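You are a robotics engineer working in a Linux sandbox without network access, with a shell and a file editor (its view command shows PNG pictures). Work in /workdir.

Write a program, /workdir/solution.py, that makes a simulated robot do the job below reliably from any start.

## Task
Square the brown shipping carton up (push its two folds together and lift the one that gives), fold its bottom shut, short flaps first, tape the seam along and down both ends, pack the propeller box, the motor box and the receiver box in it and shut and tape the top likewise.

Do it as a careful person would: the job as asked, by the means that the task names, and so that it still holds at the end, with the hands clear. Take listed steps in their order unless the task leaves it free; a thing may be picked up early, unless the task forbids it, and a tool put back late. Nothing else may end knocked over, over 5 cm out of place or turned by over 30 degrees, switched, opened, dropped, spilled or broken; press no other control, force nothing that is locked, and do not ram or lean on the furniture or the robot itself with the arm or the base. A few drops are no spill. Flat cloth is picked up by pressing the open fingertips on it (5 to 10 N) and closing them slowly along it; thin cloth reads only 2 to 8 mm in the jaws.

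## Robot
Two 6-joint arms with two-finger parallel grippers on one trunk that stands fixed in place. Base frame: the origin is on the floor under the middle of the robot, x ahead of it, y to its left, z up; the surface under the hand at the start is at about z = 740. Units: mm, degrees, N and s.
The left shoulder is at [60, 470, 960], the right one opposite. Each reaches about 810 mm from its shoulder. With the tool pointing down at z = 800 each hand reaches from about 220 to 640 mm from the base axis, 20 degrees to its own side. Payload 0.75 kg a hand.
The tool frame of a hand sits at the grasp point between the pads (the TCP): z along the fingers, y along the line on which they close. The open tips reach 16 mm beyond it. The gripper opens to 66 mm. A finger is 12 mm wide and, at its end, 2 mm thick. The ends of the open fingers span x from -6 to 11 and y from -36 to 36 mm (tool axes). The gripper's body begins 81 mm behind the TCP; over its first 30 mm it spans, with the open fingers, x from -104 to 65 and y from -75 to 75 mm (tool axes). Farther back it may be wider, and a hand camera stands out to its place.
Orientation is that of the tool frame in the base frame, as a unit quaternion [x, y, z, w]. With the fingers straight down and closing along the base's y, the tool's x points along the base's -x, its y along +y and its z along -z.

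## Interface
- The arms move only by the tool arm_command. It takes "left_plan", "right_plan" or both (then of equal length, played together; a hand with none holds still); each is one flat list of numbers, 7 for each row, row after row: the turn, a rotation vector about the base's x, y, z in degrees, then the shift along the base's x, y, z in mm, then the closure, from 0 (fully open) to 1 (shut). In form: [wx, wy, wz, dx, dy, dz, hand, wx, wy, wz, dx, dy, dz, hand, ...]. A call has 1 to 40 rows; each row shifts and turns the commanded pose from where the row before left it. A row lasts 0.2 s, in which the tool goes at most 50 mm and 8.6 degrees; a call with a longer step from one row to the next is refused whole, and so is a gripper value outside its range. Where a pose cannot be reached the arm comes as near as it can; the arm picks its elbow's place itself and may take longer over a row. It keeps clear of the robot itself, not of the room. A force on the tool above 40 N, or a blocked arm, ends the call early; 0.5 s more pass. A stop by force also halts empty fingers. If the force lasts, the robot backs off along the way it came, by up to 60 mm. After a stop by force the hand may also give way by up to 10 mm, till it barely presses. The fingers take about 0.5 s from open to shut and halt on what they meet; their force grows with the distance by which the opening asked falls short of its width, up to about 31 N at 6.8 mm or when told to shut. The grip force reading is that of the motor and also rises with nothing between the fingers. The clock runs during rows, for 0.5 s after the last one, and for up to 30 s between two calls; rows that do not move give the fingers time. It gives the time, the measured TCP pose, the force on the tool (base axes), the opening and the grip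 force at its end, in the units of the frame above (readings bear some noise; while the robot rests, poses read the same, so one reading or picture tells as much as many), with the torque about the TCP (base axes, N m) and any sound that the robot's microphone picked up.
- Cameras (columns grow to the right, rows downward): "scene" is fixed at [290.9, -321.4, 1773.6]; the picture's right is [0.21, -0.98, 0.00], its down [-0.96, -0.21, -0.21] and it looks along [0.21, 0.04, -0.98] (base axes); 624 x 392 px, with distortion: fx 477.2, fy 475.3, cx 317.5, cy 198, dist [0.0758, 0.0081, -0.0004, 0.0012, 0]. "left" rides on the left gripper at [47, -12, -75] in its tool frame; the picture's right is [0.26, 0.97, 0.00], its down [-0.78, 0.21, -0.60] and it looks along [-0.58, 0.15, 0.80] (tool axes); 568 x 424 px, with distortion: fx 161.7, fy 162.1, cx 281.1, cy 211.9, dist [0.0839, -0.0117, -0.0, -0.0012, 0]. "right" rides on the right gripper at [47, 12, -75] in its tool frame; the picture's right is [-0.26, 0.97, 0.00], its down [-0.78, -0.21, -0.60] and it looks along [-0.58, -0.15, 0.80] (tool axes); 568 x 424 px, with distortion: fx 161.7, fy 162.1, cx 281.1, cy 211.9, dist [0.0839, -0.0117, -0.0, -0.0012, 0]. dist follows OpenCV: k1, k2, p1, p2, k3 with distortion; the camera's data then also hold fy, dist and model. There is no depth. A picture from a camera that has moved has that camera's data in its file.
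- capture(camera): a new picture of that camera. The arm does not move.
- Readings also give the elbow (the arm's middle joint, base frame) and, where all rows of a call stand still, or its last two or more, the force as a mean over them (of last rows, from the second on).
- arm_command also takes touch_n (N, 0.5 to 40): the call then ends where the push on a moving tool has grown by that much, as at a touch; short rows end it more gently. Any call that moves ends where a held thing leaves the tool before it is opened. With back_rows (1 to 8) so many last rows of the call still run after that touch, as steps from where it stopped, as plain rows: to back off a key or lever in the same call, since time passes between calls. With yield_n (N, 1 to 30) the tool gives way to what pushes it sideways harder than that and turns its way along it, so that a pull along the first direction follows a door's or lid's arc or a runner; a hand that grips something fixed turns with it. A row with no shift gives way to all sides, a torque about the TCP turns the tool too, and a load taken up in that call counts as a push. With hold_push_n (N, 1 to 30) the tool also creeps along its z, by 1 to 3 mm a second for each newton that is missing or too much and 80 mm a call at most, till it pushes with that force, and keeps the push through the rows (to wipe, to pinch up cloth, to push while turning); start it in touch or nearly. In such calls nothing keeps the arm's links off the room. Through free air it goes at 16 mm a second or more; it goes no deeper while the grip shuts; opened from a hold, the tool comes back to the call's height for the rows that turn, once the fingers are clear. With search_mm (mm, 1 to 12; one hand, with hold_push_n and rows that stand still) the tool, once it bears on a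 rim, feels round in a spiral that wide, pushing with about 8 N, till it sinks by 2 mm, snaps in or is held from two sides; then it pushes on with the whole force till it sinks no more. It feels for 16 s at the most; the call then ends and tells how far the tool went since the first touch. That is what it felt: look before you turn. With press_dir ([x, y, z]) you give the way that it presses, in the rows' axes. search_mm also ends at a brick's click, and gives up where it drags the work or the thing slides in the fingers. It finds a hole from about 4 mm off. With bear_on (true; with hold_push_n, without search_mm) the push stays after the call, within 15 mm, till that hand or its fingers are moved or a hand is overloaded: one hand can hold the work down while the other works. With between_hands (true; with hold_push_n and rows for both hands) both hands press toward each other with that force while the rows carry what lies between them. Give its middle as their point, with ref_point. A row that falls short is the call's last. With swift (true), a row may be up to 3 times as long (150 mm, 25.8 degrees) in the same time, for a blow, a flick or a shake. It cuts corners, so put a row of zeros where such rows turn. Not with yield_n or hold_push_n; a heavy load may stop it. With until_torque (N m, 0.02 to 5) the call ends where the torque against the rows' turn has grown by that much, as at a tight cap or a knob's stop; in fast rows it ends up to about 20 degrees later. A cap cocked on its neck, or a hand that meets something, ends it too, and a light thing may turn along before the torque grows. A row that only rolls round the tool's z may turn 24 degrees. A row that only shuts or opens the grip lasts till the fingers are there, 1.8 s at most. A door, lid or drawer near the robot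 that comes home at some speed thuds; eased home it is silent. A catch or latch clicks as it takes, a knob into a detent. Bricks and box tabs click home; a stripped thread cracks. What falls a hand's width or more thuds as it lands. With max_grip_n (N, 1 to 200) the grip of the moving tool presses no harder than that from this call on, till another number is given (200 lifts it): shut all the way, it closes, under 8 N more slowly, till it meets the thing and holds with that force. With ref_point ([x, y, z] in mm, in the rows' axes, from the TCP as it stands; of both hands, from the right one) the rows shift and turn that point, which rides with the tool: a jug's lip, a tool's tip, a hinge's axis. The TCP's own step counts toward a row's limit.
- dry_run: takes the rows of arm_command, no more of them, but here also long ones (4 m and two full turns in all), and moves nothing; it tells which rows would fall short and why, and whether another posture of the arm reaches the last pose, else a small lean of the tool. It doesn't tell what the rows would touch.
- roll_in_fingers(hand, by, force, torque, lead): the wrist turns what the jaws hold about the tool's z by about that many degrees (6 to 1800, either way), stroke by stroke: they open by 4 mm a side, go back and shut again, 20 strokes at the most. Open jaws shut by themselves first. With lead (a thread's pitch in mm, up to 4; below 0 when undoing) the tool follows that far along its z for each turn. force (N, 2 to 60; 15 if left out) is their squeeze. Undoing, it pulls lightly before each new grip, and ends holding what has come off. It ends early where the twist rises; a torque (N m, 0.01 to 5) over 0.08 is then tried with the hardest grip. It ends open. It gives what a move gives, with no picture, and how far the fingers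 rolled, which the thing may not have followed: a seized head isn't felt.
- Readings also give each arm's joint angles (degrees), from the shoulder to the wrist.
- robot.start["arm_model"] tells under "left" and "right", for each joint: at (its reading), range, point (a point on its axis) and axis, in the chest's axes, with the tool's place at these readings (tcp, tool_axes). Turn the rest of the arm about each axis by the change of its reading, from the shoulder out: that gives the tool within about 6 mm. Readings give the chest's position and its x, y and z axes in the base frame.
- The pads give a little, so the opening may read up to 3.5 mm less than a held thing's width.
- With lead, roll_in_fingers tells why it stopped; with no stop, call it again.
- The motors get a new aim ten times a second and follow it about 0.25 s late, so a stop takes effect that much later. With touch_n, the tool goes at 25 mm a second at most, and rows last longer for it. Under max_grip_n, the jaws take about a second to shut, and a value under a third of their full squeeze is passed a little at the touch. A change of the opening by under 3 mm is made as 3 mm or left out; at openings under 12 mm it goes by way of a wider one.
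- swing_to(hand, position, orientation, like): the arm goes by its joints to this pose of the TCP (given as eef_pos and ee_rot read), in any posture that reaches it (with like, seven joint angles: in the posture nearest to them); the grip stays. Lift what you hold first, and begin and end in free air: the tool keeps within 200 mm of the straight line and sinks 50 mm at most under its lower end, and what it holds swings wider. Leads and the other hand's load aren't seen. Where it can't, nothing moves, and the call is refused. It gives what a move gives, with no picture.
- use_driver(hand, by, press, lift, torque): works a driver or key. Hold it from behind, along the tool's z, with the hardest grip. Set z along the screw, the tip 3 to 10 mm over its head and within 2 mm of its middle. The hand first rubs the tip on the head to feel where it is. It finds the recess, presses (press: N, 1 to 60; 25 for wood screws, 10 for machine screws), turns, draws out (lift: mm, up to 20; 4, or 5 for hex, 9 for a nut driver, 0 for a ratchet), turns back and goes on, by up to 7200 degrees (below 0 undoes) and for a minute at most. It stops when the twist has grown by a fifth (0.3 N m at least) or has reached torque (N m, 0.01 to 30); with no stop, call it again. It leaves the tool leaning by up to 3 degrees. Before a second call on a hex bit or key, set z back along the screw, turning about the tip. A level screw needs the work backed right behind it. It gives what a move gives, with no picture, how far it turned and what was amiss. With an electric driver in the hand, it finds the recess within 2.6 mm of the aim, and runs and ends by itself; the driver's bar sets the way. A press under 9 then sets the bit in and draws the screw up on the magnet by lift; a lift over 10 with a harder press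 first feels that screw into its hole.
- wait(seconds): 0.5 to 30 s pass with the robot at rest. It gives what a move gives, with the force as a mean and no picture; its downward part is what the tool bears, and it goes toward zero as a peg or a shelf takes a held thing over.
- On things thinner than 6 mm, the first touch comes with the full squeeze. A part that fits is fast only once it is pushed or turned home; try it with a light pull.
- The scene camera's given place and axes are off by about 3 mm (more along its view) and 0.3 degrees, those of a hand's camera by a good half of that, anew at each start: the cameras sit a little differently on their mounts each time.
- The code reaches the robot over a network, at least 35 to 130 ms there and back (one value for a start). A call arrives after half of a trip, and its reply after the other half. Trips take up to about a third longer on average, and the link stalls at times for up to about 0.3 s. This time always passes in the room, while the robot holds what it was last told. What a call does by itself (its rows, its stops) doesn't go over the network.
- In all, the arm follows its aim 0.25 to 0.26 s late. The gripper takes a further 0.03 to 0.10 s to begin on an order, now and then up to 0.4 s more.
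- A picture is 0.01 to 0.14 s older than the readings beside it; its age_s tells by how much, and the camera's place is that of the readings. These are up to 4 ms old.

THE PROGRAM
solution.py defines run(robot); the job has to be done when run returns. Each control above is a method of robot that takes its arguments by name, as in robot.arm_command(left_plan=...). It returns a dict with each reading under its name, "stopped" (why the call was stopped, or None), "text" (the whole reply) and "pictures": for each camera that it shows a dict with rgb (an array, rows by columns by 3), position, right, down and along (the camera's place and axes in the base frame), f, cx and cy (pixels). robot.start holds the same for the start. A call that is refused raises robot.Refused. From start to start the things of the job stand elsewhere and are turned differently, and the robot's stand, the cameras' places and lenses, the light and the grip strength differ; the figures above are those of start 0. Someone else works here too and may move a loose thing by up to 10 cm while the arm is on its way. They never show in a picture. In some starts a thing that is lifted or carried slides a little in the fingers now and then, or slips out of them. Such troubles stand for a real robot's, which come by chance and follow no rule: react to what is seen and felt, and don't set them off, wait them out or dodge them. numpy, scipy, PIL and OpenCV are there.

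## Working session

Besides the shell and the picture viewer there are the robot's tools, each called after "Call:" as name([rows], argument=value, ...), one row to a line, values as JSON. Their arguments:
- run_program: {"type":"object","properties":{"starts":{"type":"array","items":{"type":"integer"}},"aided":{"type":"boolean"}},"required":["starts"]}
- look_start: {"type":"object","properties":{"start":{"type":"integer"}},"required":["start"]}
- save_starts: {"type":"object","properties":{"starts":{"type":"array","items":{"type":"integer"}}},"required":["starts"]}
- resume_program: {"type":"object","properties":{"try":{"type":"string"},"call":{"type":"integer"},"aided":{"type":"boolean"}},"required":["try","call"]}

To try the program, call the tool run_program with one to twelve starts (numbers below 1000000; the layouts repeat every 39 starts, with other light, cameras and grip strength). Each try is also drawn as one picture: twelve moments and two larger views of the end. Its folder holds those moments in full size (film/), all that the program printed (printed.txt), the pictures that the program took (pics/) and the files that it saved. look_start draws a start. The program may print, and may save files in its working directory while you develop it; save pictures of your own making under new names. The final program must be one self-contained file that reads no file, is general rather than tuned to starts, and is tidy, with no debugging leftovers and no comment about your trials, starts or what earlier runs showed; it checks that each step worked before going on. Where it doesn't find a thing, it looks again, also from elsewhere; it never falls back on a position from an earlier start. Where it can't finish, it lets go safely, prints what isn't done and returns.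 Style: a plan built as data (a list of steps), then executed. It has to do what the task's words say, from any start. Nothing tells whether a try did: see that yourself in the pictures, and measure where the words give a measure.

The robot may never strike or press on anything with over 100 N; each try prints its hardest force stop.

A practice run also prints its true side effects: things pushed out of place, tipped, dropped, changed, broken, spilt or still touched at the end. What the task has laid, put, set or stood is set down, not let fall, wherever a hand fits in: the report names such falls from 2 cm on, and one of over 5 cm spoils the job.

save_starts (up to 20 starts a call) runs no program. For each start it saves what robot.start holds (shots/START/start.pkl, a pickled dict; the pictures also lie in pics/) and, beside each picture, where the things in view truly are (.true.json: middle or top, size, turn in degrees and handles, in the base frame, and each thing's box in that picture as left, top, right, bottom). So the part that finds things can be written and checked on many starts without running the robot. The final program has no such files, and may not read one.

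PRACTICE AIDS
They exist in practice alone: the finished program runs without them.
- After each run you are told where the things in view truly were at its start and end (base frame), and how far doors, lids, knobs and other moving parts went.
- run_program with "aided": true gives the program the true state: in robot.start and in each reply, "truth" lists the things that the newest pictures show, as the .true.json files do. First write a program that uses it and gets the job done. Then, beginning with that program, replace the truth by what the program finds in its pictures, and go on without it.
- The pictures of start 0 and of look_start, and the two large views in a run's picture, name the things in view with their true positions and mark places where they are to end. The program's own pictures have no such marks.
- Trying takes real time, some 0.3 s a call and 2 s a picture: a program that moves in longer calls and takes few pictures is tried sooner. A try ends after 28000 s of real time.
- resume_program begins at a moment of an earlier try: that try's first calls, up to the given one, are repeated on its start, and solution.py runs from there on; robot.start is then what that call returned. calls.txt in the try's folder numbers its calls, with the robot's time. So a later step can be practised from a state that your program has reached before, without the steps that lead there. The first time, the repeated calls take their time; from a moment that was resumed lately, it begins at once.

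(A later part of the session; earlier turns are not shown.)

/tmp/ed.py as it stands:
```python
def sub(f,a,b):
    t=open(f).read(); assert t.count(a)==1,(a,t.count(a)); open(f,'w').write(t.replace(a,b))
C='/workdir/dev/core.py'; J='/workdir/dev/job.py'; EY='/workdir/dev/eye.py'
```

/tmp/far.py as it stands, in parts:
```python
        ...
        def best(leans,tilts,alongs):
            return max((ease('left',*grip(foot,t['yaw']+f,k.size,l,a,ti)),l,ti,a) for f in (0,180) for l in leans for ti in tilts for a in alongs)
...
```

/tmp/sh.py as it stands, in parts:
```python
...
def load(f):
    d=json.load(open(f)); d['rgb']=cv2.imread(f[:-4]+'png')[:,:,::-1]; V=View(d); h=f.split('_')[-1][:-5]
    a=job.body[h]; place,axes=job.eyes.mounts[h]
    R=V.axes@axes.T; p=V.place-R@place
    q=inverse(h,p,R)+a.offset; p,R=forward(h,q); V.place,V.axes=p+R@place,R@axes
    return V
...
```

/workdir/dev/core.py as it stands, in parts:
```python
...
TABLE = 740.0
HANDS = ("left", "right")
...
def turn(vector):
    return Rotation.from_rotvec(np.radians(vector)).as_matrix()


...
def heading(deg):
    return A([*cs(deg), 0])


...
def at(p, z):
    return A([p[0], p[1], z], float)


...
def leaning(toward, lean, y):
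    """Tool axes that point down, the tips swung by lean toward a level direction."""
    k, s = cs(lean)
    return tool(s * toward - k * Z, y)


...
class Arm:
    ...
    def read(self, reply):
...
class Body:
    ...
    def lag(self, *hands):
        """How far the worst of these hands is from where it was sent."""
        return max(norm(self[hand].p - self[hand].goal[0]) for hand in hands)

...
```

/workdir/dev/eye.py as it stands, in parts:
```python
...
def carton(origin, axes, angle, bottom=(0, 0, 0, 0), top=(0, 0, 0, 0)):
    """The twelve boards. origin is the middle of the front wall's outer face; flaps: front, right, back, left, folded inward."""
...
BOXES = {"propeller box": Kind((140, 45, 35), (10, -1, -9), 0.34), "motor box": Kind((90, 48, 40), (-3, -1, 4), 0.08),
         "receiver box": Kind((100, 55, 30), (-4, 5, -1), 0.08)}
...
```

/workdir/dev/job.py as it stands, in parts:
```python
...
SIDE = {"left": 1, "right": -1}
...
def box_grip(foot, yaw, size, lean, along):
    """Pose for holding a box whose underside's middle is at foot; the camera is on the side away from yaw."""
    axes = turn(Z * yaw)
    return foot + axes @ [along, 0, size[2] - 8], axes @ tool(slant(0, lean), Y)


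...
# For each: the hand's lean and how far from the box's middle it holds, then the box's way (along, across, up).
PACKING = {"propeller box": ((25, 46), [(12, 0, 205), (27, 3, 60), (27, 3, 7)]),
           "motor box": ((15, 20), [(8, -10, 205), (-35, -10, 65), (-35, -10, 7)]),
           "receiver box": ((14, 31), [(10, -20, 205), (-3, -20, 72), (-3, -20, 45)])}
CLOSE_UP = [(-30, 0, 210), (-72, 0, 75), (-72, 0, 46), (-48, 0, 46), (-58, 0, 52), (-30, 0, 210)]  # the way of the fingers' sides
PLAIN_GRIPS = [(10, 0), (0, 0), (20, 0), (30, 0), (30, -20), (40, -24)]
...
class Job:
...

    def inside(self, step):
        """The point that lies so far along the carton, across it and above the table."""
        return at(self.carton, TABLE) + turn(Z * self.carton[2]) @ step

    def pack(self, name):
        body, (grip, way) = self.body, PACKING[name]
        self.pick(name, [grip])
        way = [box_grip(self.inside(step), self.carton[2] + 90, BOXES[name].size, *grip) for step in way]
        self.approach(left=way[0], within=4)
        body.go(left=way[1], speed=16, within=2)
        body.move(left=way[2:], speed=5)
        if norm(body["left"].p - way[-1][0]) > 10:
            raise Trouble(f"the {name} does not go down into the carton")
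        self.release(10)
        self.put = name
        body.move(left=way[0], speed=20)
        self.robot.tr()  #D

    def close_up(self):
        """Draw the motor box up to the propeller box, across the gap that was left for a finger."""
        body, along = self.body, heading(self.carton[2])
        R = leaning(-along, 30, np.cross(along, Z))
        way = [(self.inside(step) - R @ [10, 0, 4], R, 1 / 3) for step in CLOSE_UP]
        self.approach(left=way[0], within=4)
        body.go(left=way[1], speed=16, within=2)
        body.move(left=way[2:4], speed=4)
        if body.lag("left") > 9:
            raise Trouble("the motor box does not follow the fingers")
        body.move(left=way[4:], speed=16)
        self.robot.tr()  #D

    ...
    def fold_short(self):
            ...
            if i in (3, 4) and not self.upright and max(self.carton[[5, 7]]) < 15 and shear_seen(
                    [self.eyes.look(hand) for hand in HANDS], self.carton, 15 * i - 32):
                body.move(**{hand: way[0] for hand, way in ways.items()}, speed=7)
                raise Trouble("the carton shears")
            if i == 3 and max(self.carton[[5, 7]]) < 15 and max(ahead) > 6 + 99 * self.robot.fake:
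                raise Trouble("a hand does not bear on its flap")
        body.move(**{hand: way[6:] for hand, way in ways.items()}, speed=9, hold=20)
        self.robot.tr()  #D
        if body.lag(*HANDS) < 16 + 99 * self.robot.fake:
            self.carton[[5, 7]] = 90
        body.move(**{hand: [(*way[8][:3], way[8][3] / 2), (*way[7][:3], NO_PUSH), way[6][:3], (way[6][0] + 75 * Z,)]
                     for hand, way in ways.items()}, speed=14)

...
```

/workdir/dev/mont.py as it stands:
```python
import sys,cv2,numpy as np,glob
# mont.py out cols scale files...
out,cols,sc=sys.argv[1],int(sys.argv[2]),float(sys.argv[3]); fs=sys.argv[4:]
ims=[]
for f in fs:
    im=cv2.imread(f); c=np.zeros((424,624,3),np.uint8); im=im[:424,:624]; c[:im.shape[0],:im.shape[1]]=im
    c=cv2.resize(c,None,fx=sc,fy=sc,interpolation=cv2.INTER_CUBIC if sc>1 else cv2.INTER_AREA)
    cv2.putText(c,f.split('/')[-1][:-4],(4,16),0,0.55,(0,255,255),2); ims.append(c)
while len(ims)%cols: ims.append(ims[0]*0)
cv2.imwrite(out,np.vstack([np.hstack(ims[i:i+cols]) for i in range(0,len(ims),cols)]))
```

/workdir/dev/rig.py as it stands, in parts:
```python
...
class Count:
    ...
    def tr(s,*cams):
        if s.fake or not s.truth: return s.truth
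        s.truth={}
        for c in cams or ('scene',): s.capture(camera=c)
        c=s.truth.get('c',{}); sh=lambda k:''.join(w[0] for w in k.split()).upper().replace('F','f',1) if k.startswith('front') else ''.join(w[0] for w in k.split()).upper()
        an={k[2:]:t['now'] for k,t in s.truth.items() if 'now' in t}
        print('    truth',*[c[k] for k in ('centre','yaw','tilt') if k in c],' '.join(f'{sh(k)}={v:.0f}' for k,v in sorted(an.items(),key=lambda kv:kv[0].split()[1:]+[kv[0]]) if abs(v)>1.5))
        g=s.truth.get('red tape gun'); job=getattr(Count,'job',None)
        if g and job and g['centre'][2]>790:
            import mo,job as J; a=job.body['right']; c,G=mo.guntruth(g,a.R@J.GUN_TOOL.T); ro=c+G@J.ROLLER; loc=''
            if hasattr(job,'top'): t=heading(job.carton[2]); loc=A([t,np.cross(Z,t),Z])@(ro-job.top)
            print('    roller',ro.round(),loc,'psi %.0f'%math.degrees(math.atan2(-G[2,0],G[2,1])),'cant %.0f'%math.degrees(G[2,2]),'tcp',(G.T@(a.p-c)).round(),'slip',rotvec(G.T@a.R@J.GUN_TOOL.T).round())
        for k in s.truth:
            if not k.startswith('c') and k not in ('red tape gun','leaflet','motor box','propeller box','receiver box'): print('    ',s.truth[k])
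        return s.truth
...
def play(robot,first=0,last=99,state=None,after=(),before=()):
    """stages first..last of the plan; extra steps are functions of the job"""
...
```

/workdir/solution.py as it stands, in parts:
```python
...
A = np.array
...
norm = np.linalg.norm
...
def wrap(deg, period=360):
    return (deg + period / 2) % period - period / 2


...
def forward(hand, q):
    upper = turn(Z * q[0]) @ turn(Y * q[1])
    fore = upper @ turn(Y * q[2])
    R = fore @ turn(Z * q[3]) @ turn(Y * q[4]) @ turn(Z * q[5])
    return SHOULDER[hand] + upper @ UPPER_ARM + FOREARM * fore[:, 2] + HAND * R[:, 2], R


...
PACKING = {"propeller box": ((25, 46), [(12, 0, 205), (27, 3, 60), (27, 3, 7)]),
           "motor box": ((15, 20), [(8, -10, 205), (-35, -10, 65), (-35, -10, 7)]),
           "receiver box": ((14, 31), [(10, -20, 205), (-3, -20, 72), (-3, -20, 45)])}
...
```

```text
truly, at the start (base frame, mm): brown shipping carton middle [459.0, -87.0, 742.0], turned -75.0 degrees; propeller box middle [461.0, 173.0, 757.0], turned 167.0 degrees; brown shipping carton inside top [416.0, -98.0, 828.0], turned -75.0 degrees; motor box middle [307.0, 135.0, 760.0], turned -66.0 degrees; receiver box middle [650.0, 147.0, 755.0], turned 3.0 degrees; brown shipping carton left bottom flap middle [363.0, -76.0, 749.0], turned to 0.0 degrees (shut 90.0, open 0.0); brown shipping carton left wall middle [450.0, -53.0, 749.0], turned to 2.0 degrees (shut 90.0, open 0.0); brown shipping carton front bottom flap middle [368.0, -111.0, 742.0], turned to 0.0 degrees (shut 90.0, open 0.0); brown shipping carton left top flap middle [537.0, -29.0, 749.0], turned to 0.0 degrees (shut 90.0, open 0.0); brown shipping carton back bottom flap middle [413.0, -275.0, 752.0], turned to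 0.0 degrees (shut 90.0, open 0.0); brown shipping carton front top flap middle [550.0, -62.0, 742.0], turned to 0.0 degrees (shut 90.0, open 0.0); brown shipping carton back wall middle [503.0, -251.0, 752.0], turned to 178.0 degrees (shut 90.0, open 0.0)
truly, at the end (base frame, mm): brown shipping carton middle [389.0, -18.0, 792.0], turned -19.0 degrees; brown shipping carton back wall middle [338.0, -184.0, 792.0], turned to 92.2 degrees (shut 90.0, open 0.0); brown shipping carton back top flap middle [352.0, -143.0, 843.0], turned to 90.1 degrees (shut 90.0, open 0.0); red tape gun middle [458.0, -514.0, 769.0], turned 5.0 degrees; brown shipping carton left top flap middle [289.0, -74.0, 836.0], turned to 94.3 degrees (shut 90.0, open 0.0); brown shipping carton right top flap middle [437.0, -128.0, 837.0], turned to 92.4 degrees (shut 90.0, open 0.0)
truly, parts that move: brown shipping carton left bottom flap turns from 90 (shut) to 0 (open) degrees: 0 at the start, 0 to 158.9 on the way, 89.8 at the end; brown shipping carton left wall turns from 90 (shut) to 0 (open) degrees: 2 at the start, 2 to 135 on the way, 87.8 at the end; brown shipping carton front bottom flap turns from 90 (shut) to 0 (open) degrees: 0 at the start, -8 to 90.4 on the way, 90 at the end; brown shipping carton left top flap turns from 90 (shut) to 0 (open) degrees: 0 at the start, -0.7 to 160.7 on the way, 94.3 at the end; brown shipping carton back bottom flap turns from 90 (shut) to 0 (open) degrees: 0 at the start, -63 to 90.4 on the way, 90 at the end; brown shipping carton front top flap turns from 90 (shut) to 0 (open) degrees: 0 at the start, -63.5 to 90.4 on the way, 90.4 at the end; brown shipping carton back wall turns from 90 (shut) to 0 (open) degrees: 178 at the start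, 45 to 178 on the way, 92.2 at the end; brown shipping carton back top flap turns from 90 (shut) to 0 (open) degrees: 0 at the start, -63.2 to 90.4 on the way, 90.1 at the end
Done: calibrate the arms
Done: find the things
Done: make room
Done: set the boxes aside
Done: open the flat carton
Done: square the carton up
Done: fold the bottom's short flaps
Done: shut and tape the bottom
Done: turn the carton over
Done: spread the top's long flaps
Done: pack the propeller box
Done: pack the motor box
Done: push the two boxes together
Done: pack the receiver box
Done: fold the top's short flaps
Done: shut and tape the top
Done: put the tape gun back and clear the hands

start 222: the program ran to its end; ended at 918 s after 498 calls; force stops 0; side effects: none; picture: runs/116_start222/film.png
truly, at the start (base frame, mm): propeller box middle [384.0, 261.0, 757.0], turned -29.0 degrees; brown shipping carton inside top [418.0, -89.0, 828.0], turned -115.0 degrees; motor box middle [317.0, 114.0, 760.0], turned 51.0 degrees; receiver box middle [652.0, 129.0, 755.0], turned 80.0 degrees; brown shipping carton left bottom flap middle [392.0, -38.0, 749.0], turned to 0.0 degrees (shut 90.0, open 0.0); brown shipping carton back bottom flap middle [302.0, -222.0, 752.0], turned to 0.0 degrees (shut 90.0, open 0.0); brown shipping carton front bottom flap middle [373.0, -68.0, 742.0], turned to 0.0 degrees (shut 90.0, open 0.0); brown shipping carton back wall middle [387.0, -262.0, 752.0], turned to 178.0 degrees (shut 90.0, open 0.0); brown shipping carton left wall middle [473.0, -75.0, 749.0], turned to 2.0 degrees (shut 90.0, open 0.0); brown shipping carton back top flap middle [473.0, -301.0, 752.0], turned to 0.0 degrees (shut 90.0, open 0.0); brown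 shipping carton front top flap middle [544.0, -147.0, 742.0], turned to 0.0 degrees (shut 90.0, open 0.0); brown shipping carton left top flap middle [555.0, -113.0, 749.0], turned to 0.0 degrees (shut 90.0, open 0.0)
truly, at the end (base frame, mm): brown shipping carton middle [385.0, -21.0, 792.0], turned -18.0 degrees; brown shipping carton back wall middle [337.0, -188.0, 792.0], turned to 92.3 degrees (shut 90.0, open 0.0); brown shipping carton back top flap middle [350.0, -147.0, 843.0], turned to 90.2 degrees (shut 90.0, open 0.0); brown shipping carton left top flap middle [287.0, -79.0, 837.0], turned to 93.3 degrees (shut 90.0, open 0.0); brown shipping carton right top flap middle [435.0, -131.0, 837.0], turned to 93.2 degrees (shut 90.0, open 0.0); brown shipping carton front top flap middle [371.0, -62.0, 843.0], turned to 90.3 degrees (shut 90.0, open 0.0)
truly, parts that move: brown shipping carton left bottom flap turns from 90 (shut) to 0 (open) degrees: 0 at the start, -2.1 to 158.6 on the way, 89.8 at the end; brown shipping carton back bottom flap turns from 90 (shut) to 0 (open) degrees: 0 at the start, -61.5 to 90.3 on the way, 90 at the end; brown shipping carton front bottom flap turns from 90 (shut) to 0 (open) degrees: 0 at the start, -7.3 to 90.3 on the way, 90 at the end; brown shipping carton back wall turns from 90 (shut) to 0 (open) degrees: 178 at the start, 45 to 178 on the way, 92.3 at the end; brown shipping carton left wall turns from 90 (shut) to 0 (open) degrees: 2 at the start, 2 to 135 on the way, 87.7 at the end; brown shipping carton back top flap turns from 90 (shut) to 0 (open) degrees: 0 at the start, -62.4 to 90.4 on the way, 90.2 at the end; brown shipping carton front top flap turns from 90 (shut) to 0 (open) degrees: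 0 at the start, -64.6 to 90.4 on the way, 90.3 at the end; brown shipping carton left top flap turns from 90 (shut) to 0 (open) degrees: 0 at the start, -1.3 to 159.1 on the way, 93.3 at the end
Done: calibrate the arms
Done: find the things
Done: make room
Done: set the boxes aside
Done: open the flat carton
Done: square the carton up
Done: fold the bottom's short flaps
Done: shut and tape the bottom
Done: turn the carton over
Done: spread the top's long flaps
Done: pack the propeller box
Done: pack the motor box
Done: push the two boxes together
Done: pack the receiver box
Done: fold the top's short flaps
Done: shut and tape the top
Done: put the tape gun back and clear the hands

start 223: the program ran to its end; ended at 853 s after 468 calls; force stops 0; side effects: none; picture: runs/116_start223/film.png
truly, at the start (base frame, mm): brown shipping carton middle [292.0, -133.0, 742.0], turned -76.0 degrees; propeller box middle [397.0, 110.0, 757.0], turned -96.0 degrees; brown shipping carton inside top [249.0, -144.0, 828.0], turned -76.0 degrees; motor box middle [302.0, 191.0, 760.0], turned 69.0 degrees; receiver box middle [510.0, 20.0, 755.0], turned 180.0 degrees; brown shipping carton back top flap middle [424.0, -276.0, 752.0], turned to 0.0 degrees (shut 90.0, open 0.0); brown shipping carton back wall middle [333.0, -298.0, 752.0], turned to 178.0 degrees (shut 90.0, open 0.0); brown shipping carton back bottom flap middle [242.0, -321.0, 752.0], turned to 0.0 degrees (shut 90.0, open 0.0); brown shipping carton front top flap middle [383.0, -111.0, 742.0], turned to 0.0 degrees (shut 90.0, open 0.0); brown shipping carton left top flap middle [371.0, -78.0, 749.0], turned to 0.0 degrees (shut 90.0, open 0.0); brown shipping carton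 left wall middle [284.0, -99.0, 749.0], turned to 2.0 degrees (shut 90.0, open 0.0); brown shipping carton front bottom flap middle [201.0, -156.0, 742.0], turned to 0.0 degrees (shut 90.0, open 0.0); brown shipping carton left bottom flap middle [197.0, -121.0, 749.0], turned to 0.0 degrees (shut 90.0, open 0.0); leaflet middle [725.0, -256.0, 873.0], turned -97.0 degrees; red tape gun middle [407.0, -582.0, 769.0], turned 13.0 degrees
truly, at the end (base frame, mm): brown shipping carton middle [399.0, -21.0, 792.0], turned -20.0 degrees; red tape gun middle [409.0, -579.0, 769.0], turned 16.0 degrees; brown shipping carton back wall middle [345.0, -187.0, 792.0], turned to 92.3 degrees (shut 90.0, open 0.0); brown shipping carton back top flap middle [360.0, -146.0, 843.0], turned to 90.1 degrees (shut 90.0, open 0.0); brown shipping carton right top flap middle [445.0, -133.0, 837.0], turned to 93.0 degrees (shut 90.0, open 0.0); brown shipping carton left top flap middle [299.0, -75.0, 837.0], turned to 93.5 degrees (shut 90.0, open 0.0)
truly, parts that move: brown shipping carton back top flap turns from 90 (shut) to 0 (open) degrees: 0 at the start, -65.1 to 90.4 on the way, 90.1 at the end; brown shipping carton back wall turns from 90 (shut) to 0 (open) degrees: 178 at the start, 45 to 178 on the way, 92.3 at the end; brown shipping carton back bottom flap turns from 90 (shut) to 0 (open) degrees: 0 at the start, -64.7 to 90.4 on the way, 90 at the end; brown shipping carton front top flap turns from 90 (shut) to 0 (open) degrees: 0 at the start, -65.2 to 90.4 on the way, 90.3 at the end; brown shipping carton left top flap turns from 90 (shut) to 0 (open) degrees: 0 at the start, -1.1 to 159.4 on the way, 93.5 at the end; brown shipping carton left wall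 turns from 90 (shut) to 0 (open) degrees: 2 at the start, 2 to 135 on the way, 87.7 at the end; brown shipping carton front bottom flap turns from 90 (shut) to 0 (open) degrees: 0 at the start, -7.3 to 90.3 on the way, 90 at the end; brown shipping carton left bottom flap turns from 90 (shut) to 0 (open) degrees: 0 at the start, -0.6 to 157.5 on the way, 89.8 at the end
Done: calibrate the arms
Done: find the things
Done: make room
set the boxes aside: the fingers came down on the receiver box
Done: set the boxes aside
Done: open the flat carton
Done: square the carton up
Done: fold the bottom's short flaps
Done: shut and tape the bottom
Done: turn the carton over
Done: spread the top's long flaps
Done: pack the propeller box
Done: pack the motor box
Done: push the two boxes together
Done: pack the receiver box
Done: fold the top's short flaps
Done: shut and tape the top
Done: put the tape gun back and clear the hands
```

View /workdir/runs/116_start214/film.png

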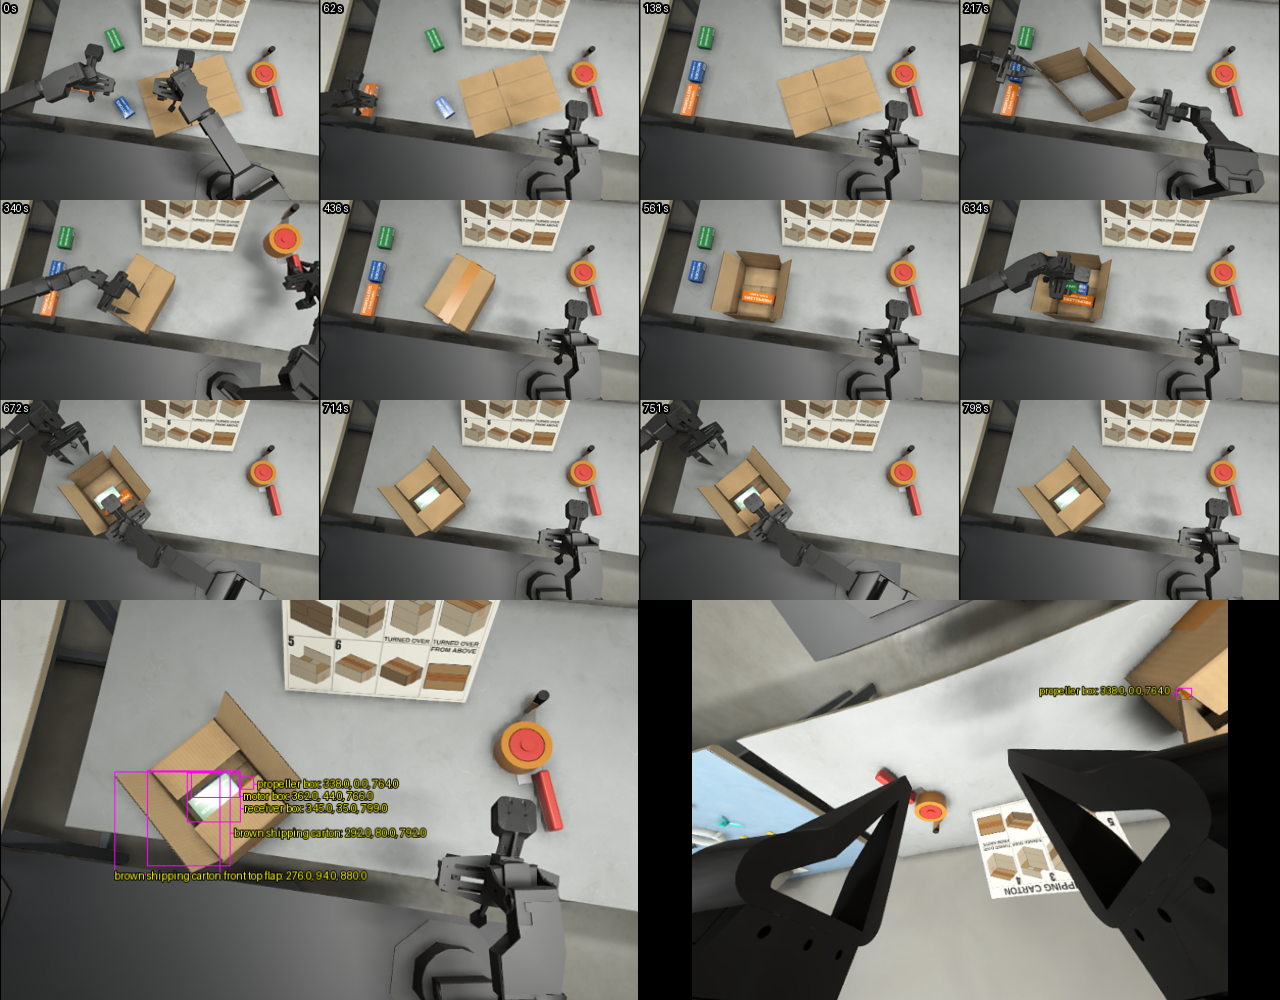

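```bash
cd /workdir; ls runs/116_start214/pics | grep png | tail -32 | tr '\n' ' '; sed -n '325,400p' runs/116_start214/calls.txt | cut -c1-60 | tr '\n' ';'; ls runs/116_start214 runs/116_start214/pics | grep -v "png" | head -8
```

```text
285_scene.png 286_scene.png 288_left.png 291_right.png 297_scene.png 308_scene.png 311_scene.png 319_scene.png 321_left.png 329_scene.png 336_scene.png 337_scene.png 340_left.png 350_scene.png 359_scene.png 360_scene.png 363_scene.png 370_left.png 379_scene.png 388_scene.png 389_scene.png 391_scene.png 398_scene.png 401_scene.png 414_scene.png 416_scene.png 423_scene.png 427_scene.png 440_scene.png 443_scene.png 454_scene.png 458_scene.png 325 600.5 s capture;326 600.7 s capture;327 605.2 s arm_command;328 606.8 s arm_command;329 606.9 s capture;330 609.5 s arm_command;331 610.5 s arm_command;332 611.3 s arm_command;333 614.7 s arm_command;334 617.7 s arm_command;335 621.5 s arm_command;336 621.6 s capture;337 623.0 s arm_command;338 623.8 s arm_command;339 625.0 s arm_command;340 626.2 s arm_command;341 627.8 s arm_command;342 632.0 s arm_command;343 633.0 s arm_command;344 634.1 s arm_command;345 634.2 s capture;346 636.8 s arm_command;347 637.8 s arm_command;348 638.8 s arm_command;349 640.6 s arm_command;350 642.2 s arm_command;351 643.6 s arm_command;352 645.2 s arm_command;353 649.3 s arm_command;354 649.4 s capture;355 649.7 s capture;356 652.6 s arm_command;357 652.7 s capture;358 654.1 s arm_command;359 655.5 s arm_command;360 658.5 s arm_command;361 659.9 s arm_command;362 660.9 s arm_command;363 664.5 s arm_command;364 664.6 s capture;365 668.1 s arm_command;366 671.7 s arm_command;367 671.8 s capture;368 673.0 s arm_command;369 674.2 s arm_command;370 675.4 s arm_command;371 676.6 s arm_command;372 677.9 s arm_command;373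 679.1 s arm_command;374 680.3 s arm_command;375 681.7 s arm_command;376 688.9 s arm_command;377 692.2 s arm_command;378 695.8 s arm_command;379 699.8 s arm_command;380 699.9 s capture;381 703.8 s arm_command;382 703.9 s capture;383 705.3 s arm_command;384 706.7 s arm_command;385 708.1 s arm_command;386 709.5 s arm_command;387 710.5 s arm_command;388 714.2 s arm_command;389 714.3 s capture;390 717.8 s arm_command;391 719.4 s arm_command;392 722.9 s arm_command;393 723.0 s capture;394 724.2 s arm_command;395 725.1 s arm_command;396 725.9 s arm_command;397 727.1 s arm_command;398 728.3 s arm_command;399 729.5 s arm_command;400 730.9 s arm_command;runs/116_start214:
calls.txt
film
pics
printed.txt
solution.py

runs/116_start214/pics:
```

```bash
cd /workdir; cat > /tmp/e4.py <<'E'
exec(open('/tmp/ed.py').read())
sub(J,'''[(12, 0, 205), (27, 3, 60), (27, 3, 7)]''','''[(12, 0, 205), (23, 3, 60), (23, 3, 7)]''')
sub(J,'''[(8, -10, 205), (-35, -10, 65), (-35, -10, 7)]''','''[(8, -10, 205), (-38, -10, 65), (-38, -10, 7)]''')
sub(J,'''(-72, 0, 75), (-72, 0, 46), (-48, 0, 46), (-58, 0, 52)''','''(-74, 0, 75), (-74, 0, 46), (-49, 0, 46), (-59, 0, 52)''')
sub(J,'''    def inside(self, step):
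        """The point that lies so far along the carton, across it and above the table."""
        return at(self.carton, TABLE) + turn(Z * self.carton[2]) @ step
''','''    def inside(self, step):
        """The point so far along the carton, across it and above the table, and the bearing of the carton's short walls."""
        yaw = self.carton[2] + self.carton[3]
        return at(self.carton, TABLE) + turn(Z * (yaw - 90)) @ step, yaw
''')
sub(J,'''box_grip(self.inside(step), self.carton[2] + 90, BOXES''','''box_grip(*self.inside(step), BOXES''')
sub(J,'''        body, along = self.body, heading(self.carton[2])
        R = leaning(-along, 30, np.cross(along, Z))
        way = [(self.inside(step) - R @ [10, 0, 4], R, 1 / 3) for step in CLOSE_UP]
''','''        body, way = self.body, []
        for spot, yaw in map(self.inside, CLOSE_UP):
            R = leaning(heading(yaw + 90), 30, -heading(yaw))
            way.append((spot - R @ [10, 0, 4], R, 1 / 3))
''')
sub(J,'''        if body.lag(*HANDS) < 16 + 99 * self.robot.fake:
            self.carton[[5, 7]] = 90
''','''        for hand, side in SIDE.items():  # a flap springs back the farther, the more its hand fell short
            self.carton[6 + side] = np.clip(94 - 0.6 * body.lag(hand), 0, 90)
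''')
E
python3 /tmp/e4.py; ls runs/116_start217/pics | grep png | tr '\n' ' ' | sed 's/.png//g; s/_scene/s/g; s/_left/l/g; s/_right/r/g'
```

```text
000l 000r 000s 002s 003s 005l 006r 009l 010r 013l 014r 016l 017r 020l 021r 024l 025r 027s 028s 041s 044l 060l 074l 091s 092s 093s 094s 102s 133s 138s 143s 146s 148s 158s 162s 167s 173s 180l 181r 183l 184r 191s 193s 201s 205s 219s 221r 230r 233r 238r 240r 242r 244r 247r 249r 251r 253r 256r 258r 260r 262r 264r 266r 269r 271r 273r 275r 277r 279r 281r 283r 285r 287r 289r 298r 302s 303s 305l 307l 309l 314s 326s 328r 334r 338r 343r 345r 347r 349r 351r 353r 355r 357r 360r 362r 364r 366r 369r 371r 373r 375r 377r 379r 381r 383r 385r 387r 389r 391r 393r 395r 404r 407s 408s 410l 413r 419s 428s 432s 440s 443l 450s 457s 458s 461l 470s 479s 480s 484s 492l 501s 510s 511s 513s 521s 525s 538s 540s 549s 553s 566s 568r 576r 580r 584r 586r 588r 590r 592r 594r 596r 598r 602r 604r 606r 608r 610r 612r 614r 616r 618r 620r 622r 624r 626r 628r 630r 638r 642s 643s 645l 648r 650s 652r 660s 661s 
```

View /workdir/runs/116_start217/film.png

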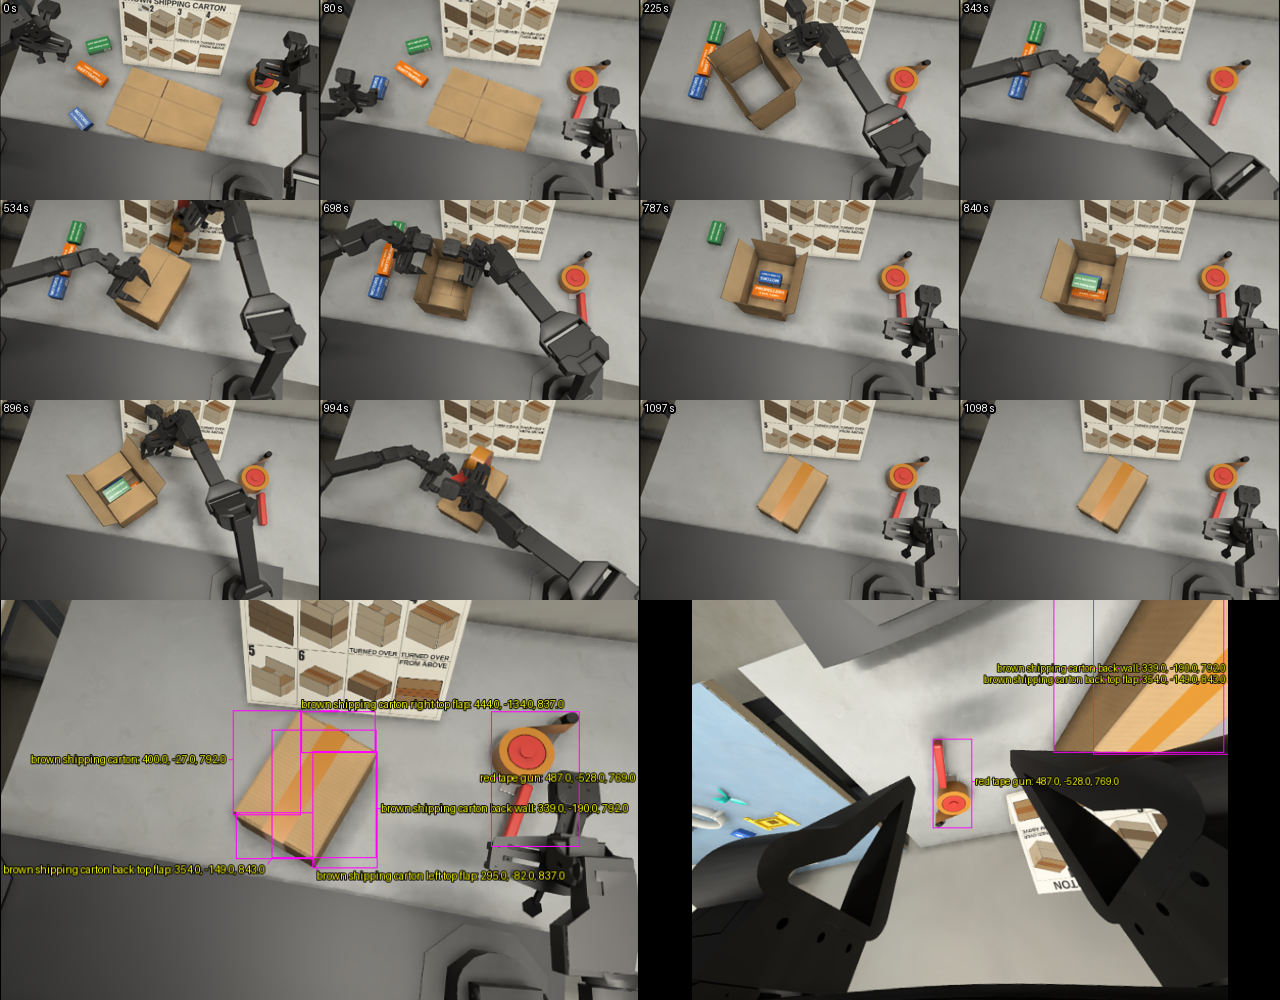

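```bash
cd /workdir/runs/116_start217/pics; python3 /workdir/dev/mont.py /tmp/m.png 3 0.8 303_scene.png 305_left.png 307_left.png 309_left.png 410_left.png 413_right.png
```

```text
(no output)
```

View /tmp/m.png

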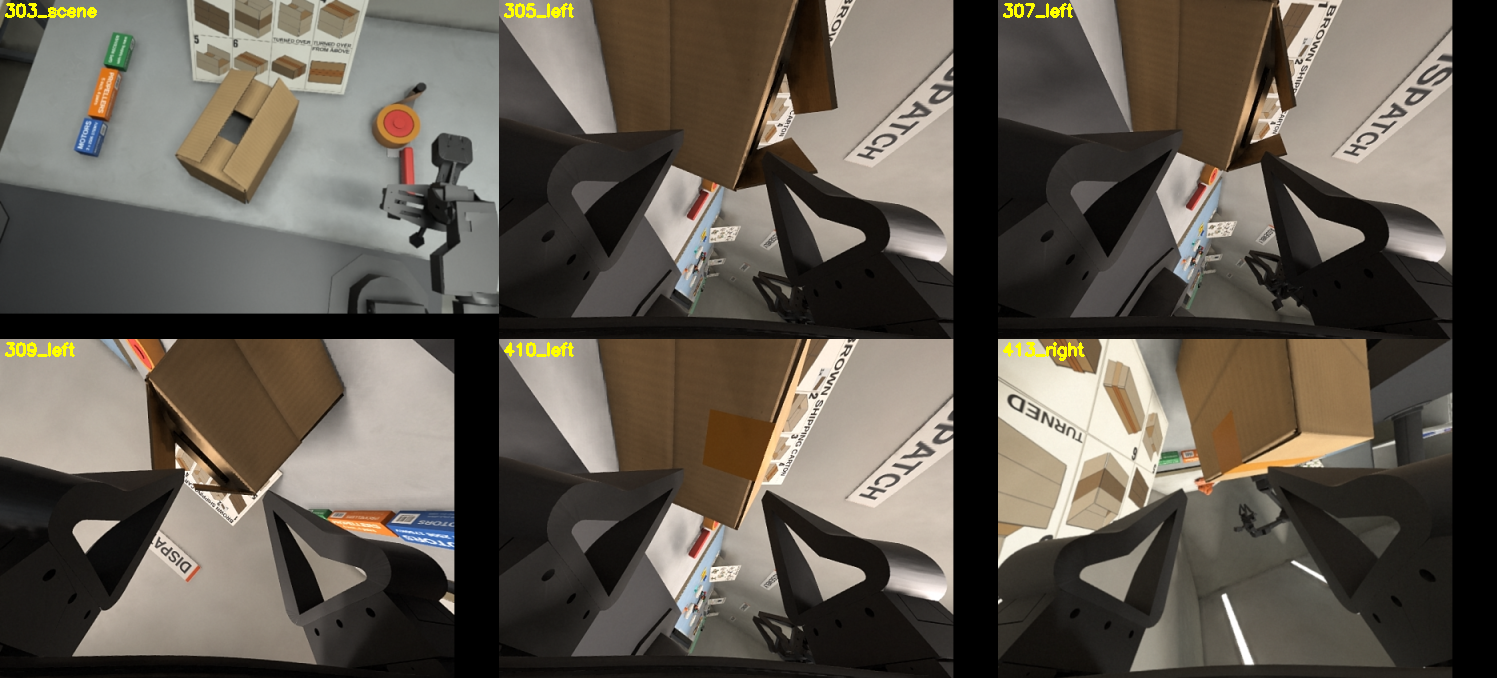

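```bash
cd /workdir/runs/116_start217/pics; python3 /workdir/dev/mont.py /tmp/m.png 4 0.65 238_right.png 240_right.png 244_right.png 249_right.png 253_right.png 258_right.png 269_right.png 281_right.png 345_right.png 349_right.png 357_right.png 373_right.png
```

```text
(no output)
```

View /tmp/m.png

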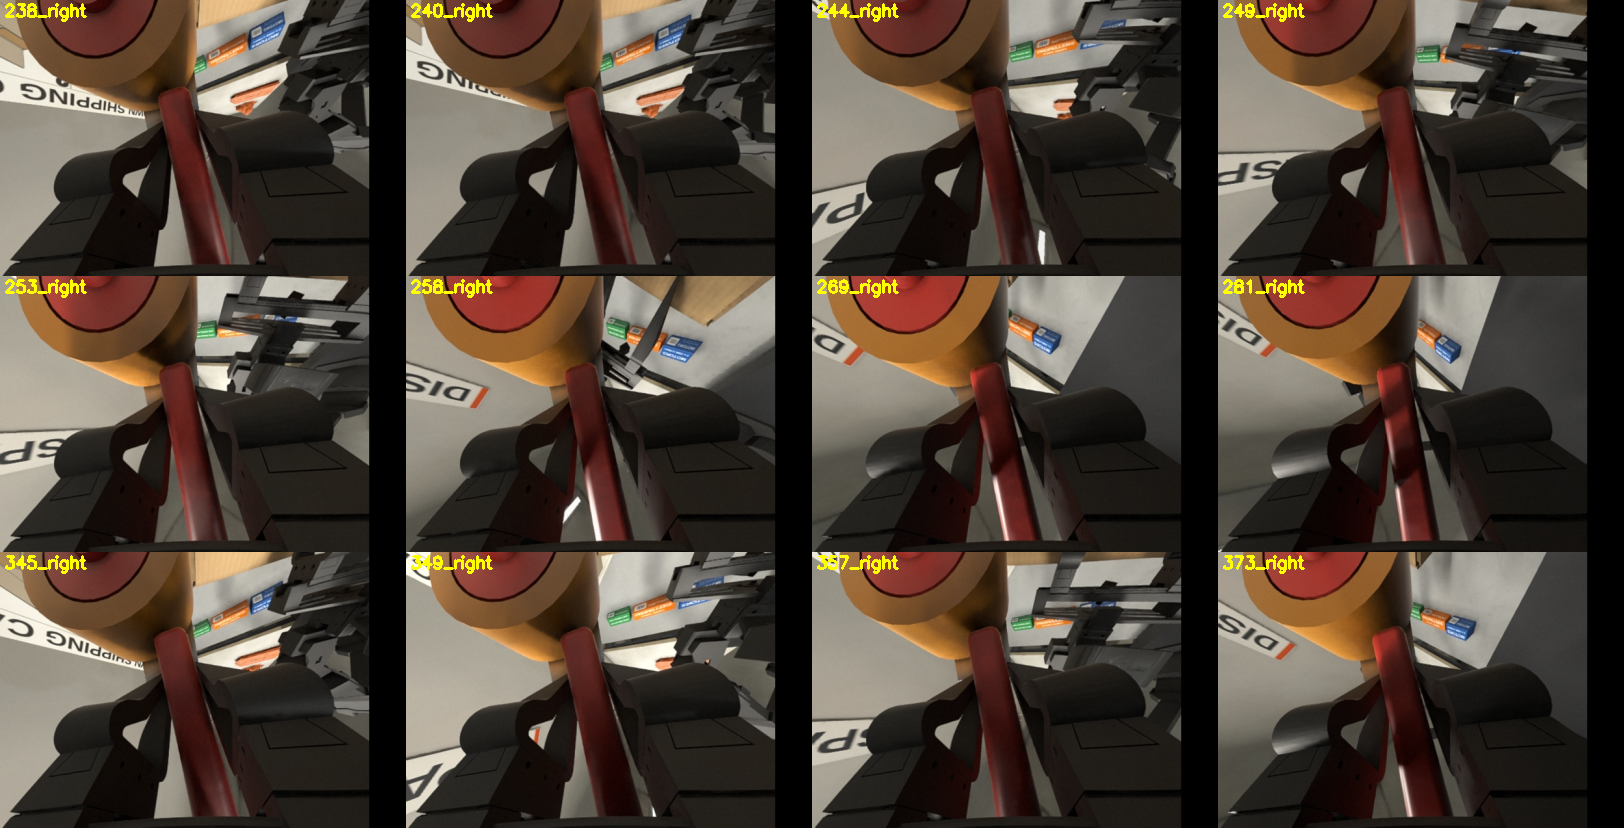

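```bash
cd /workdir; cat > dev/pk_stub.py <<'E'
import sys; sys.path.insert(0,'/workdir/dev')
from rig import *
ST={100:'9_281', 110:'9_292', 114:'9_304', 115:'9_282', 29:'9_271', 32:'9_279', 34:'9_275', 36:'9_299', 55:'9_323', 75:'9_307'}
def which(robot):
    p=A(robot.start['left_eef_pos']); best=[]
    for s,k in ST.items():
        j=pickle.load(open(f'/workdir/runs/100_start{s}/{k}.pkl','rb')); a=j.body['left']
        best.append((norm(forward('left',a.q-a.offset)[0]-p),s))
    return min(best)[1]
def run(robot):
    import job as J
    s=which(robot)
    J.PACKING['propeller box'][1][1:]=[(40,3,60),(40,3,7)]
    J.CLOSE_UP[3]=(-62,0,46)
    play(robot,10,99,state=f'100_start{s}/{ST[s]}.pkl',before=[lambda j:vars(j).update(tilt=0,handled=False,way_back=None)])
E
cat > /tmp/e5.py <<'E'
t=open('/workdir/dev/rig.py').read()
a="        for k in s.truth:\n"
assert t.count(a)==1
t=t.replace(a,"""        if job and job.upright and 'centre' in c:
            u=-heading(c['yaw']); v=np.cross(Z,u); mid=A(c['centre'])+86.75*v-3.4*u; u=turn(2.3*Z)@u; v=np.cross(Z,u)
            for k in ('propeller box','motor box','receiver box'):
                b=s.truth.get(k)
                if b and norm((b['centre']-mid)[:2])<90: print('    BOX',k[:4],'%.1f %.0f'%((b['centre']-mid)@u,(b['centre']-mid)@v),round(wrap(b['yaw']-c['yaw']-92.3,180)),b.get('tilt'))
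"""+a)
open('/workdir/dev/rig.py','w').write(t)
E
python3 /tmp/e5.py; cp dev/pk_stub.py solution.py; awk '$1>=255 && $1<=285' runs/116_start217/calls.txt | tr '\n' ';' | sed 's/arm_command/A/g; s/capture/C/g'
```

```text
255 422.6 s C;256 424.4 s A;257 424.4 s C;258 429.4 s A;259 431.4 s A;260 440.2 s A;261 441.8 s A;262 447.3 s A;263 448.8 s A;264 451.0 s A;265 451.1 s C;266 456.0 s A;267 462.8 s A;268 462.9 s C;269 463.1 s C;270 469.0 s A;271 469.0 s C;272 470.1 s A;273 470.2 s C;274 474.6 s A;275 474.7 s C;276 480.2 s A;277 485.3 s A;278 487.5 s A;279 487.6 s C;280 488.8 s A;281 489.8 s A;282 490.7 s A;283 491.9 s A;284 493.7 s A;285 497.3 s A;
```

Call:
resume_program(try="100_start55", call=323, aided=true)

```text
start 55: the program ran to its end; ended at 865 s after 162 calls; force stops 4, the hardest at 52 N; side effects: none; picture: runs/117_start55/film.png
truly, at the start (base frame, mm): propeller box middle [420.0, 71.0, 757.0], turned 91.0 degrees; brown shipping carton inside top [401.0, -143.0, 828.0], turned -95.0 degrees; motor box middle [560.0, 254.0, 760.0], turned 120.0 degrees; receiver box middle [617.0, 50.0, 755.0], turned 80.0 degrees; brown shipping carton left bottom flap middle [359.0, -104.0, 749.0], turned to 0.0 degrees (shut 90.0, open 0.0); brown shipping carton front bottom flap middle [352.0, -139.0, 742.0], turned to 0.0 degrees (shut 90.0, open 0.0); brown shipping carton left wall middle [448.0, -112.0, 749.0], turned to 2.0 degrees (shut 90.0, open 0.0); brown shipping carton back bottom flap middle [338.0, -308.0, 752.0], turned to 0.0 degrees (shut 90.0, open 0.0); brown shipping carton back wall middle [431.0, -316.0, 752.0], turned to 178.0 degrees (shut 90.0, open 0.0); brown shipping carton left top flap middle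 [538.0, -120.0, 749.0], turned to 0.0 degrees (shut 90.0, open 0.0); brown shipping carton front top flap middle [539.0, -155.0, 742.0], turned to 0.0 degrees (shut 90.0, open 0.0); brown shipping carton back top flap middle [525.0, -324.0, 752.0], turned to 0.0 degrees (shut 90.0, open 0.0)
truly, at the end (base frame, mm): brown shipping carton middle [445.0, -22.0, 792.0], turned -23.0 degrees; propeller box middle [373.0, -83.0, 765.0], turned -114.0 degrees; motor box middle [444.0, -99.0, 766.0], turned 67.0 degrees; receiver box middle [417.0, -69.0, 799.0], turned 67.0 degrees; brown shipping carton back top flap middle [377.0, -182.0, 886.0], turned to -0.8 degrees (shut 90.0, open 0.0); brown shipping carton back wall middle [377.0, -182.0, 792.0], turned to 89.8 degrees (shut 90.0, open 0.0); brown shipping carton left top flap middle [337.0, -71.0, 849.0], turned to 76.9 degrees (shut 90.0, open 0.0); red tape gun middle [520.0, -569.0, 769.0], turned 16.0 degrees; brown shipping carton right top flap middle [485.0, -133.0, 851.0], turned to 74.2 degrees (shut 90.0, open 0.0)
truly, parts that move: brown shipping carton left bottom flap turns from 90 (shut) to 0 (open) degrees: 0 at the start, 0 to 90.1 on the way, 89.8 at the end; brown shipping carton front bottom flap turns from 90 (shut) to 0 (open) degrees: 0 at the start, 0 to 90.3 on the way, 90 at the end; brown shipping carton left wall turns from 90 (shut) to 0 (open) degrees: 2 at the start, 2 to 90.2 on the way, 90.2 at the end; brown shipping carton back bottom flap turns from 90 (shut) to 0 (open) degrees: 0 at the start, 0 to 90 on the way, 90 at the end; brown shipping carton back wall turns from 90 (shut) to 0 (open) degrees: 178 at the start, 89.8 to 178 on the way, 89.8 at the end; brown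 shipping carton left top flap turns from 90 (shut) to 0 (open) degrees: 0 at the start, -0.9 to 131.2 on the way, 76.9 at the end; brown shipping carton front top flap turns from 90 (shut) to 0 (open) degrees: 0 at the start, -31.3 to 0 on the way, -24.1 at the end; brown shipping carton back top flap turns from 90 (shut) to 0 (open) degrees: 0 at the start, -31.8 to 10.4 on the way, -0.8 at the end
```

```bash
cd /workdir; awk '/== fold_short/{f=1} f' runs/117_start55/log.txt | grep -v cand | cut -c1-170 | sed -n '8,62p'; grep BOX runs/117_start55/log.txt | head -8
```

```text
[410 717s]  L p[463 135 906] e[9 10 -8] r[1 0 1] F[18 -5 1] w65 R p[313 -20 913] e[-6 0 -4] r[-1 0 1] F[-6 -12 1] w66
[411 718s]  L p[451 123 895] e[9 9 -8] r[0 0 1] F[17 -4 1] w65 R p[323 -8 900] e[-6 0 -6] r[-1 0 1] F[-8 -10 2] w66
[412 720s]  L p[443 112 878] e[9 9 -4] r[0 0 1] F[6 1 7] w65 R p[332 2 880] e[-6 0 -5] r[0 0 1] F[-7 -10 5] w66
[413 727s]  L p[430 95 817] e[-19 -25 12] r[-2 1 0] F[-8 -9 20] w66 R p[337 -6 825] e[14 9 20] r[3 -3 0] F[5 3 15] w66
    truth [315.0, 110.0, 792.0] 45.0 90 BBF=90 fBF=90 LBF=90 RBF=90 BTF=-31 fTF=-31 LTF=131 RTF=127 BW=92 LW=88
    BOX prop 41.6 -1 0 0
    BOX moto -33.8 -9 -1 0
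    BOX rece -3.2 -23 1 9
[415 730s]  L p[433 104 930] e[2 2 -7] r[0 1 0] F[0 0 -6] w65 R p[340 6 934] e[-1 2 -7] r[0 0 0] F[1 1 -6] w66
== short_flaps_down
[416 734s]  L p[238 440 1053] e[-2 0 3] r[0 -1 0] F[4 -2 5] w65
[417 738s]  R p[240 -443 1053] e[0 -3 3] r[0 -1 0] F[3 1 2] w66
   carton [ 385.1   50.9 -135.1   92.4  -34.4   78.4  -26.7   73.6] 0.94
#### 15 shut and tape the top
== slide seam
    slide ('right', 1, 0, 20, 0) 11.119429266040335
[419 742s]  R p[480 -39 933] e[-4 4 -8] r[-1 0 0] F[-10 -8 -1] w66
[420 743s]  R p[486 -44 936] e[1 0 -5] r[-1 0 0] F[4 2 -4] w66
    glimpse [ 0.8 -0.8 -0.1  0.2] 0.92 0.99
[422 745s]  R p[471 -32 906] e[-1 -1 1] r[0 0 0] F[0 0 2] w66
[423 746s]  R p[469 -29 908] e[-2 2 3] r[0 0 0] F[2 1 5] w2
[424 750s]  R p[362 -213 908] e[-3 0 2] r[0 0 0] F[7 5 -4] w2
[425 751s]  R p[363 -214 908] e[-2 -1 3] r[0 0 0] F[4 4 -2] w46
[426 752s]  R p[358 -231 945] e[-1 -1 4] r[0 0 0] F[2 2 -4] w46
[427 755s]  R p[238 -438 1055] e[-2 2 5] r[1 -1 0] F[-1 1 -5] w46
   carton [ 397.6  -98.3 -199.2   92.1  -29.3   78.4  -26.6   73.6] 0.9
== fold_long
[429 760s]  L p[392 57 835] e[3 2 -6] r[0 0 0] F[-8 6 2] w65
[430 764s]  R p[301 -267 869] e[2 -3 -2] r[0 0 0] F[-5 -2 3] w66
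    glimpse [ 0.1  0.3 -0.2  0.2] 0.9 1.0
[432 766s]  L p[376 22 839] e[-2 0 -2] r[0 0 0] F[-8 7 3] w65 R p[308 -243 871] e[1 -1 0] r[0 0 0] F[-5 -4 3] w66
[433 766s]  L p[378 22 839] e[-1 0 -2] r[0 0 0] F[6 -6 -3] w65
[434 767s]  R p[307 -242 871] e[0 -1 0] r[0 0 0] F[1 1 2] w66
[435 768s]  L p[378 17 842] e[2 0 1] r[0 0 0] F[-4 5 -1] w65 R p[310 -234 881] e[0 -2 1] r[0 0 0] F[0 -2 -6] w66
[436 771s]  L p[399 31 844] e[23 14 3] r[0 0 3] F[7 9 -2] w65 R p[337 -179 892] e[6 -9 2] r[1 0 -1] F[-13 -22 14] w65
[437 772s] stopped in row 4 (right hand): the force on the tool passed  L p[411 42 842] e[0 0 0] r[0 0 0] F[-2 3 0] w65 R p[348 -168 893] e[0 0 0] r[0 0 0] F[4 2 1] w66
shut and tape the top: stopped in row 4 (right hand): the force on the tool passed its limit at 40 N (the readings are from after the stop); the commanded pose is now the
[438 773s]  L p[415 41 845] e[4 -1 3] r[0 -1 0] F[-3 4 -4] w65
[439 775s]  L p[421 58 916] e[6 0 5] r[0 0 0] F[1 1 -6] w65
[440 776s]  R p[347 -170 894] e[0 -1 0] r[0 0 0] F[7 3 -4] w66
[441 779s]  R p[341 -179 968] e[-2 1 4] r[1 0 0] F[0 2 -5] w66
[442 784s]  L p[238 435 1065] e[-2 -5 15] r[0 -2 -1] F[4 -2 2] w65
[443 786s]  R p[239 -434 1056] e[-1 6 6] r[2 0 2] F[3 1 4] w66
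== sealed
   carton [ 405.3  -96.7 -196.7   89.9  -20.8   78.4  -26.3   73.6] 0.66
== slide seam
== fold_long
[445 791s]  L p[396 62 839] e[6 7 -2] r[-1 0 2] F[-5 5 3] w65
[446 793s]  L p[391 57 839] e[1 1 -2] r[0 0 0] F[-8 6 2] w65
[447 797s]  R p[307 -269 868] e[-7 -2 -3] r[-1 1 0] F[-5 -2 2] w66
    glimpse [ 0.4  0.8  0.  -0.1] 0.63 1.0
[449 798s]  L p[381 22 840] e[1 0 -1] r[0 0 0] F[-8 7 2] w65 R p[319 -244 870] e[-2 -1 -2] r[0 0 0] F[-5 -3 2] w66
[450 799s]  R p[320 -242 870] e[-2 1 -1] r[0 0 0] F[-4 -1 0] w66
[451 800s]  L p[382 17 840] e[3 0 -1] r[0 0 0] F[-8 8 3] w65 R p[323 -235 882] e[-1 -1 1] r[0 0 0] F[1 -1 -6] w66
[452 803s]  L p[401 30 841] e[22 13 0] r[0 0 3] F[3 13 2] w65 R p[351 -184 890] e[8 -12 0] r[0 0 -2] F[-12 -20 10] w65
    BOX prop 41.9 0 1 0
    BOX prop 41.9 0 1 0
    BOX moto -37.3 -8 0 0
    BOX prop 41.9 0 1 0
    BOX moto -32.3 -9 0 8
    BOX prop 41.9 0 1 0
    BOX moto -32.3 -9 0 8
    BOX rece -1.6 -22 0 5
```

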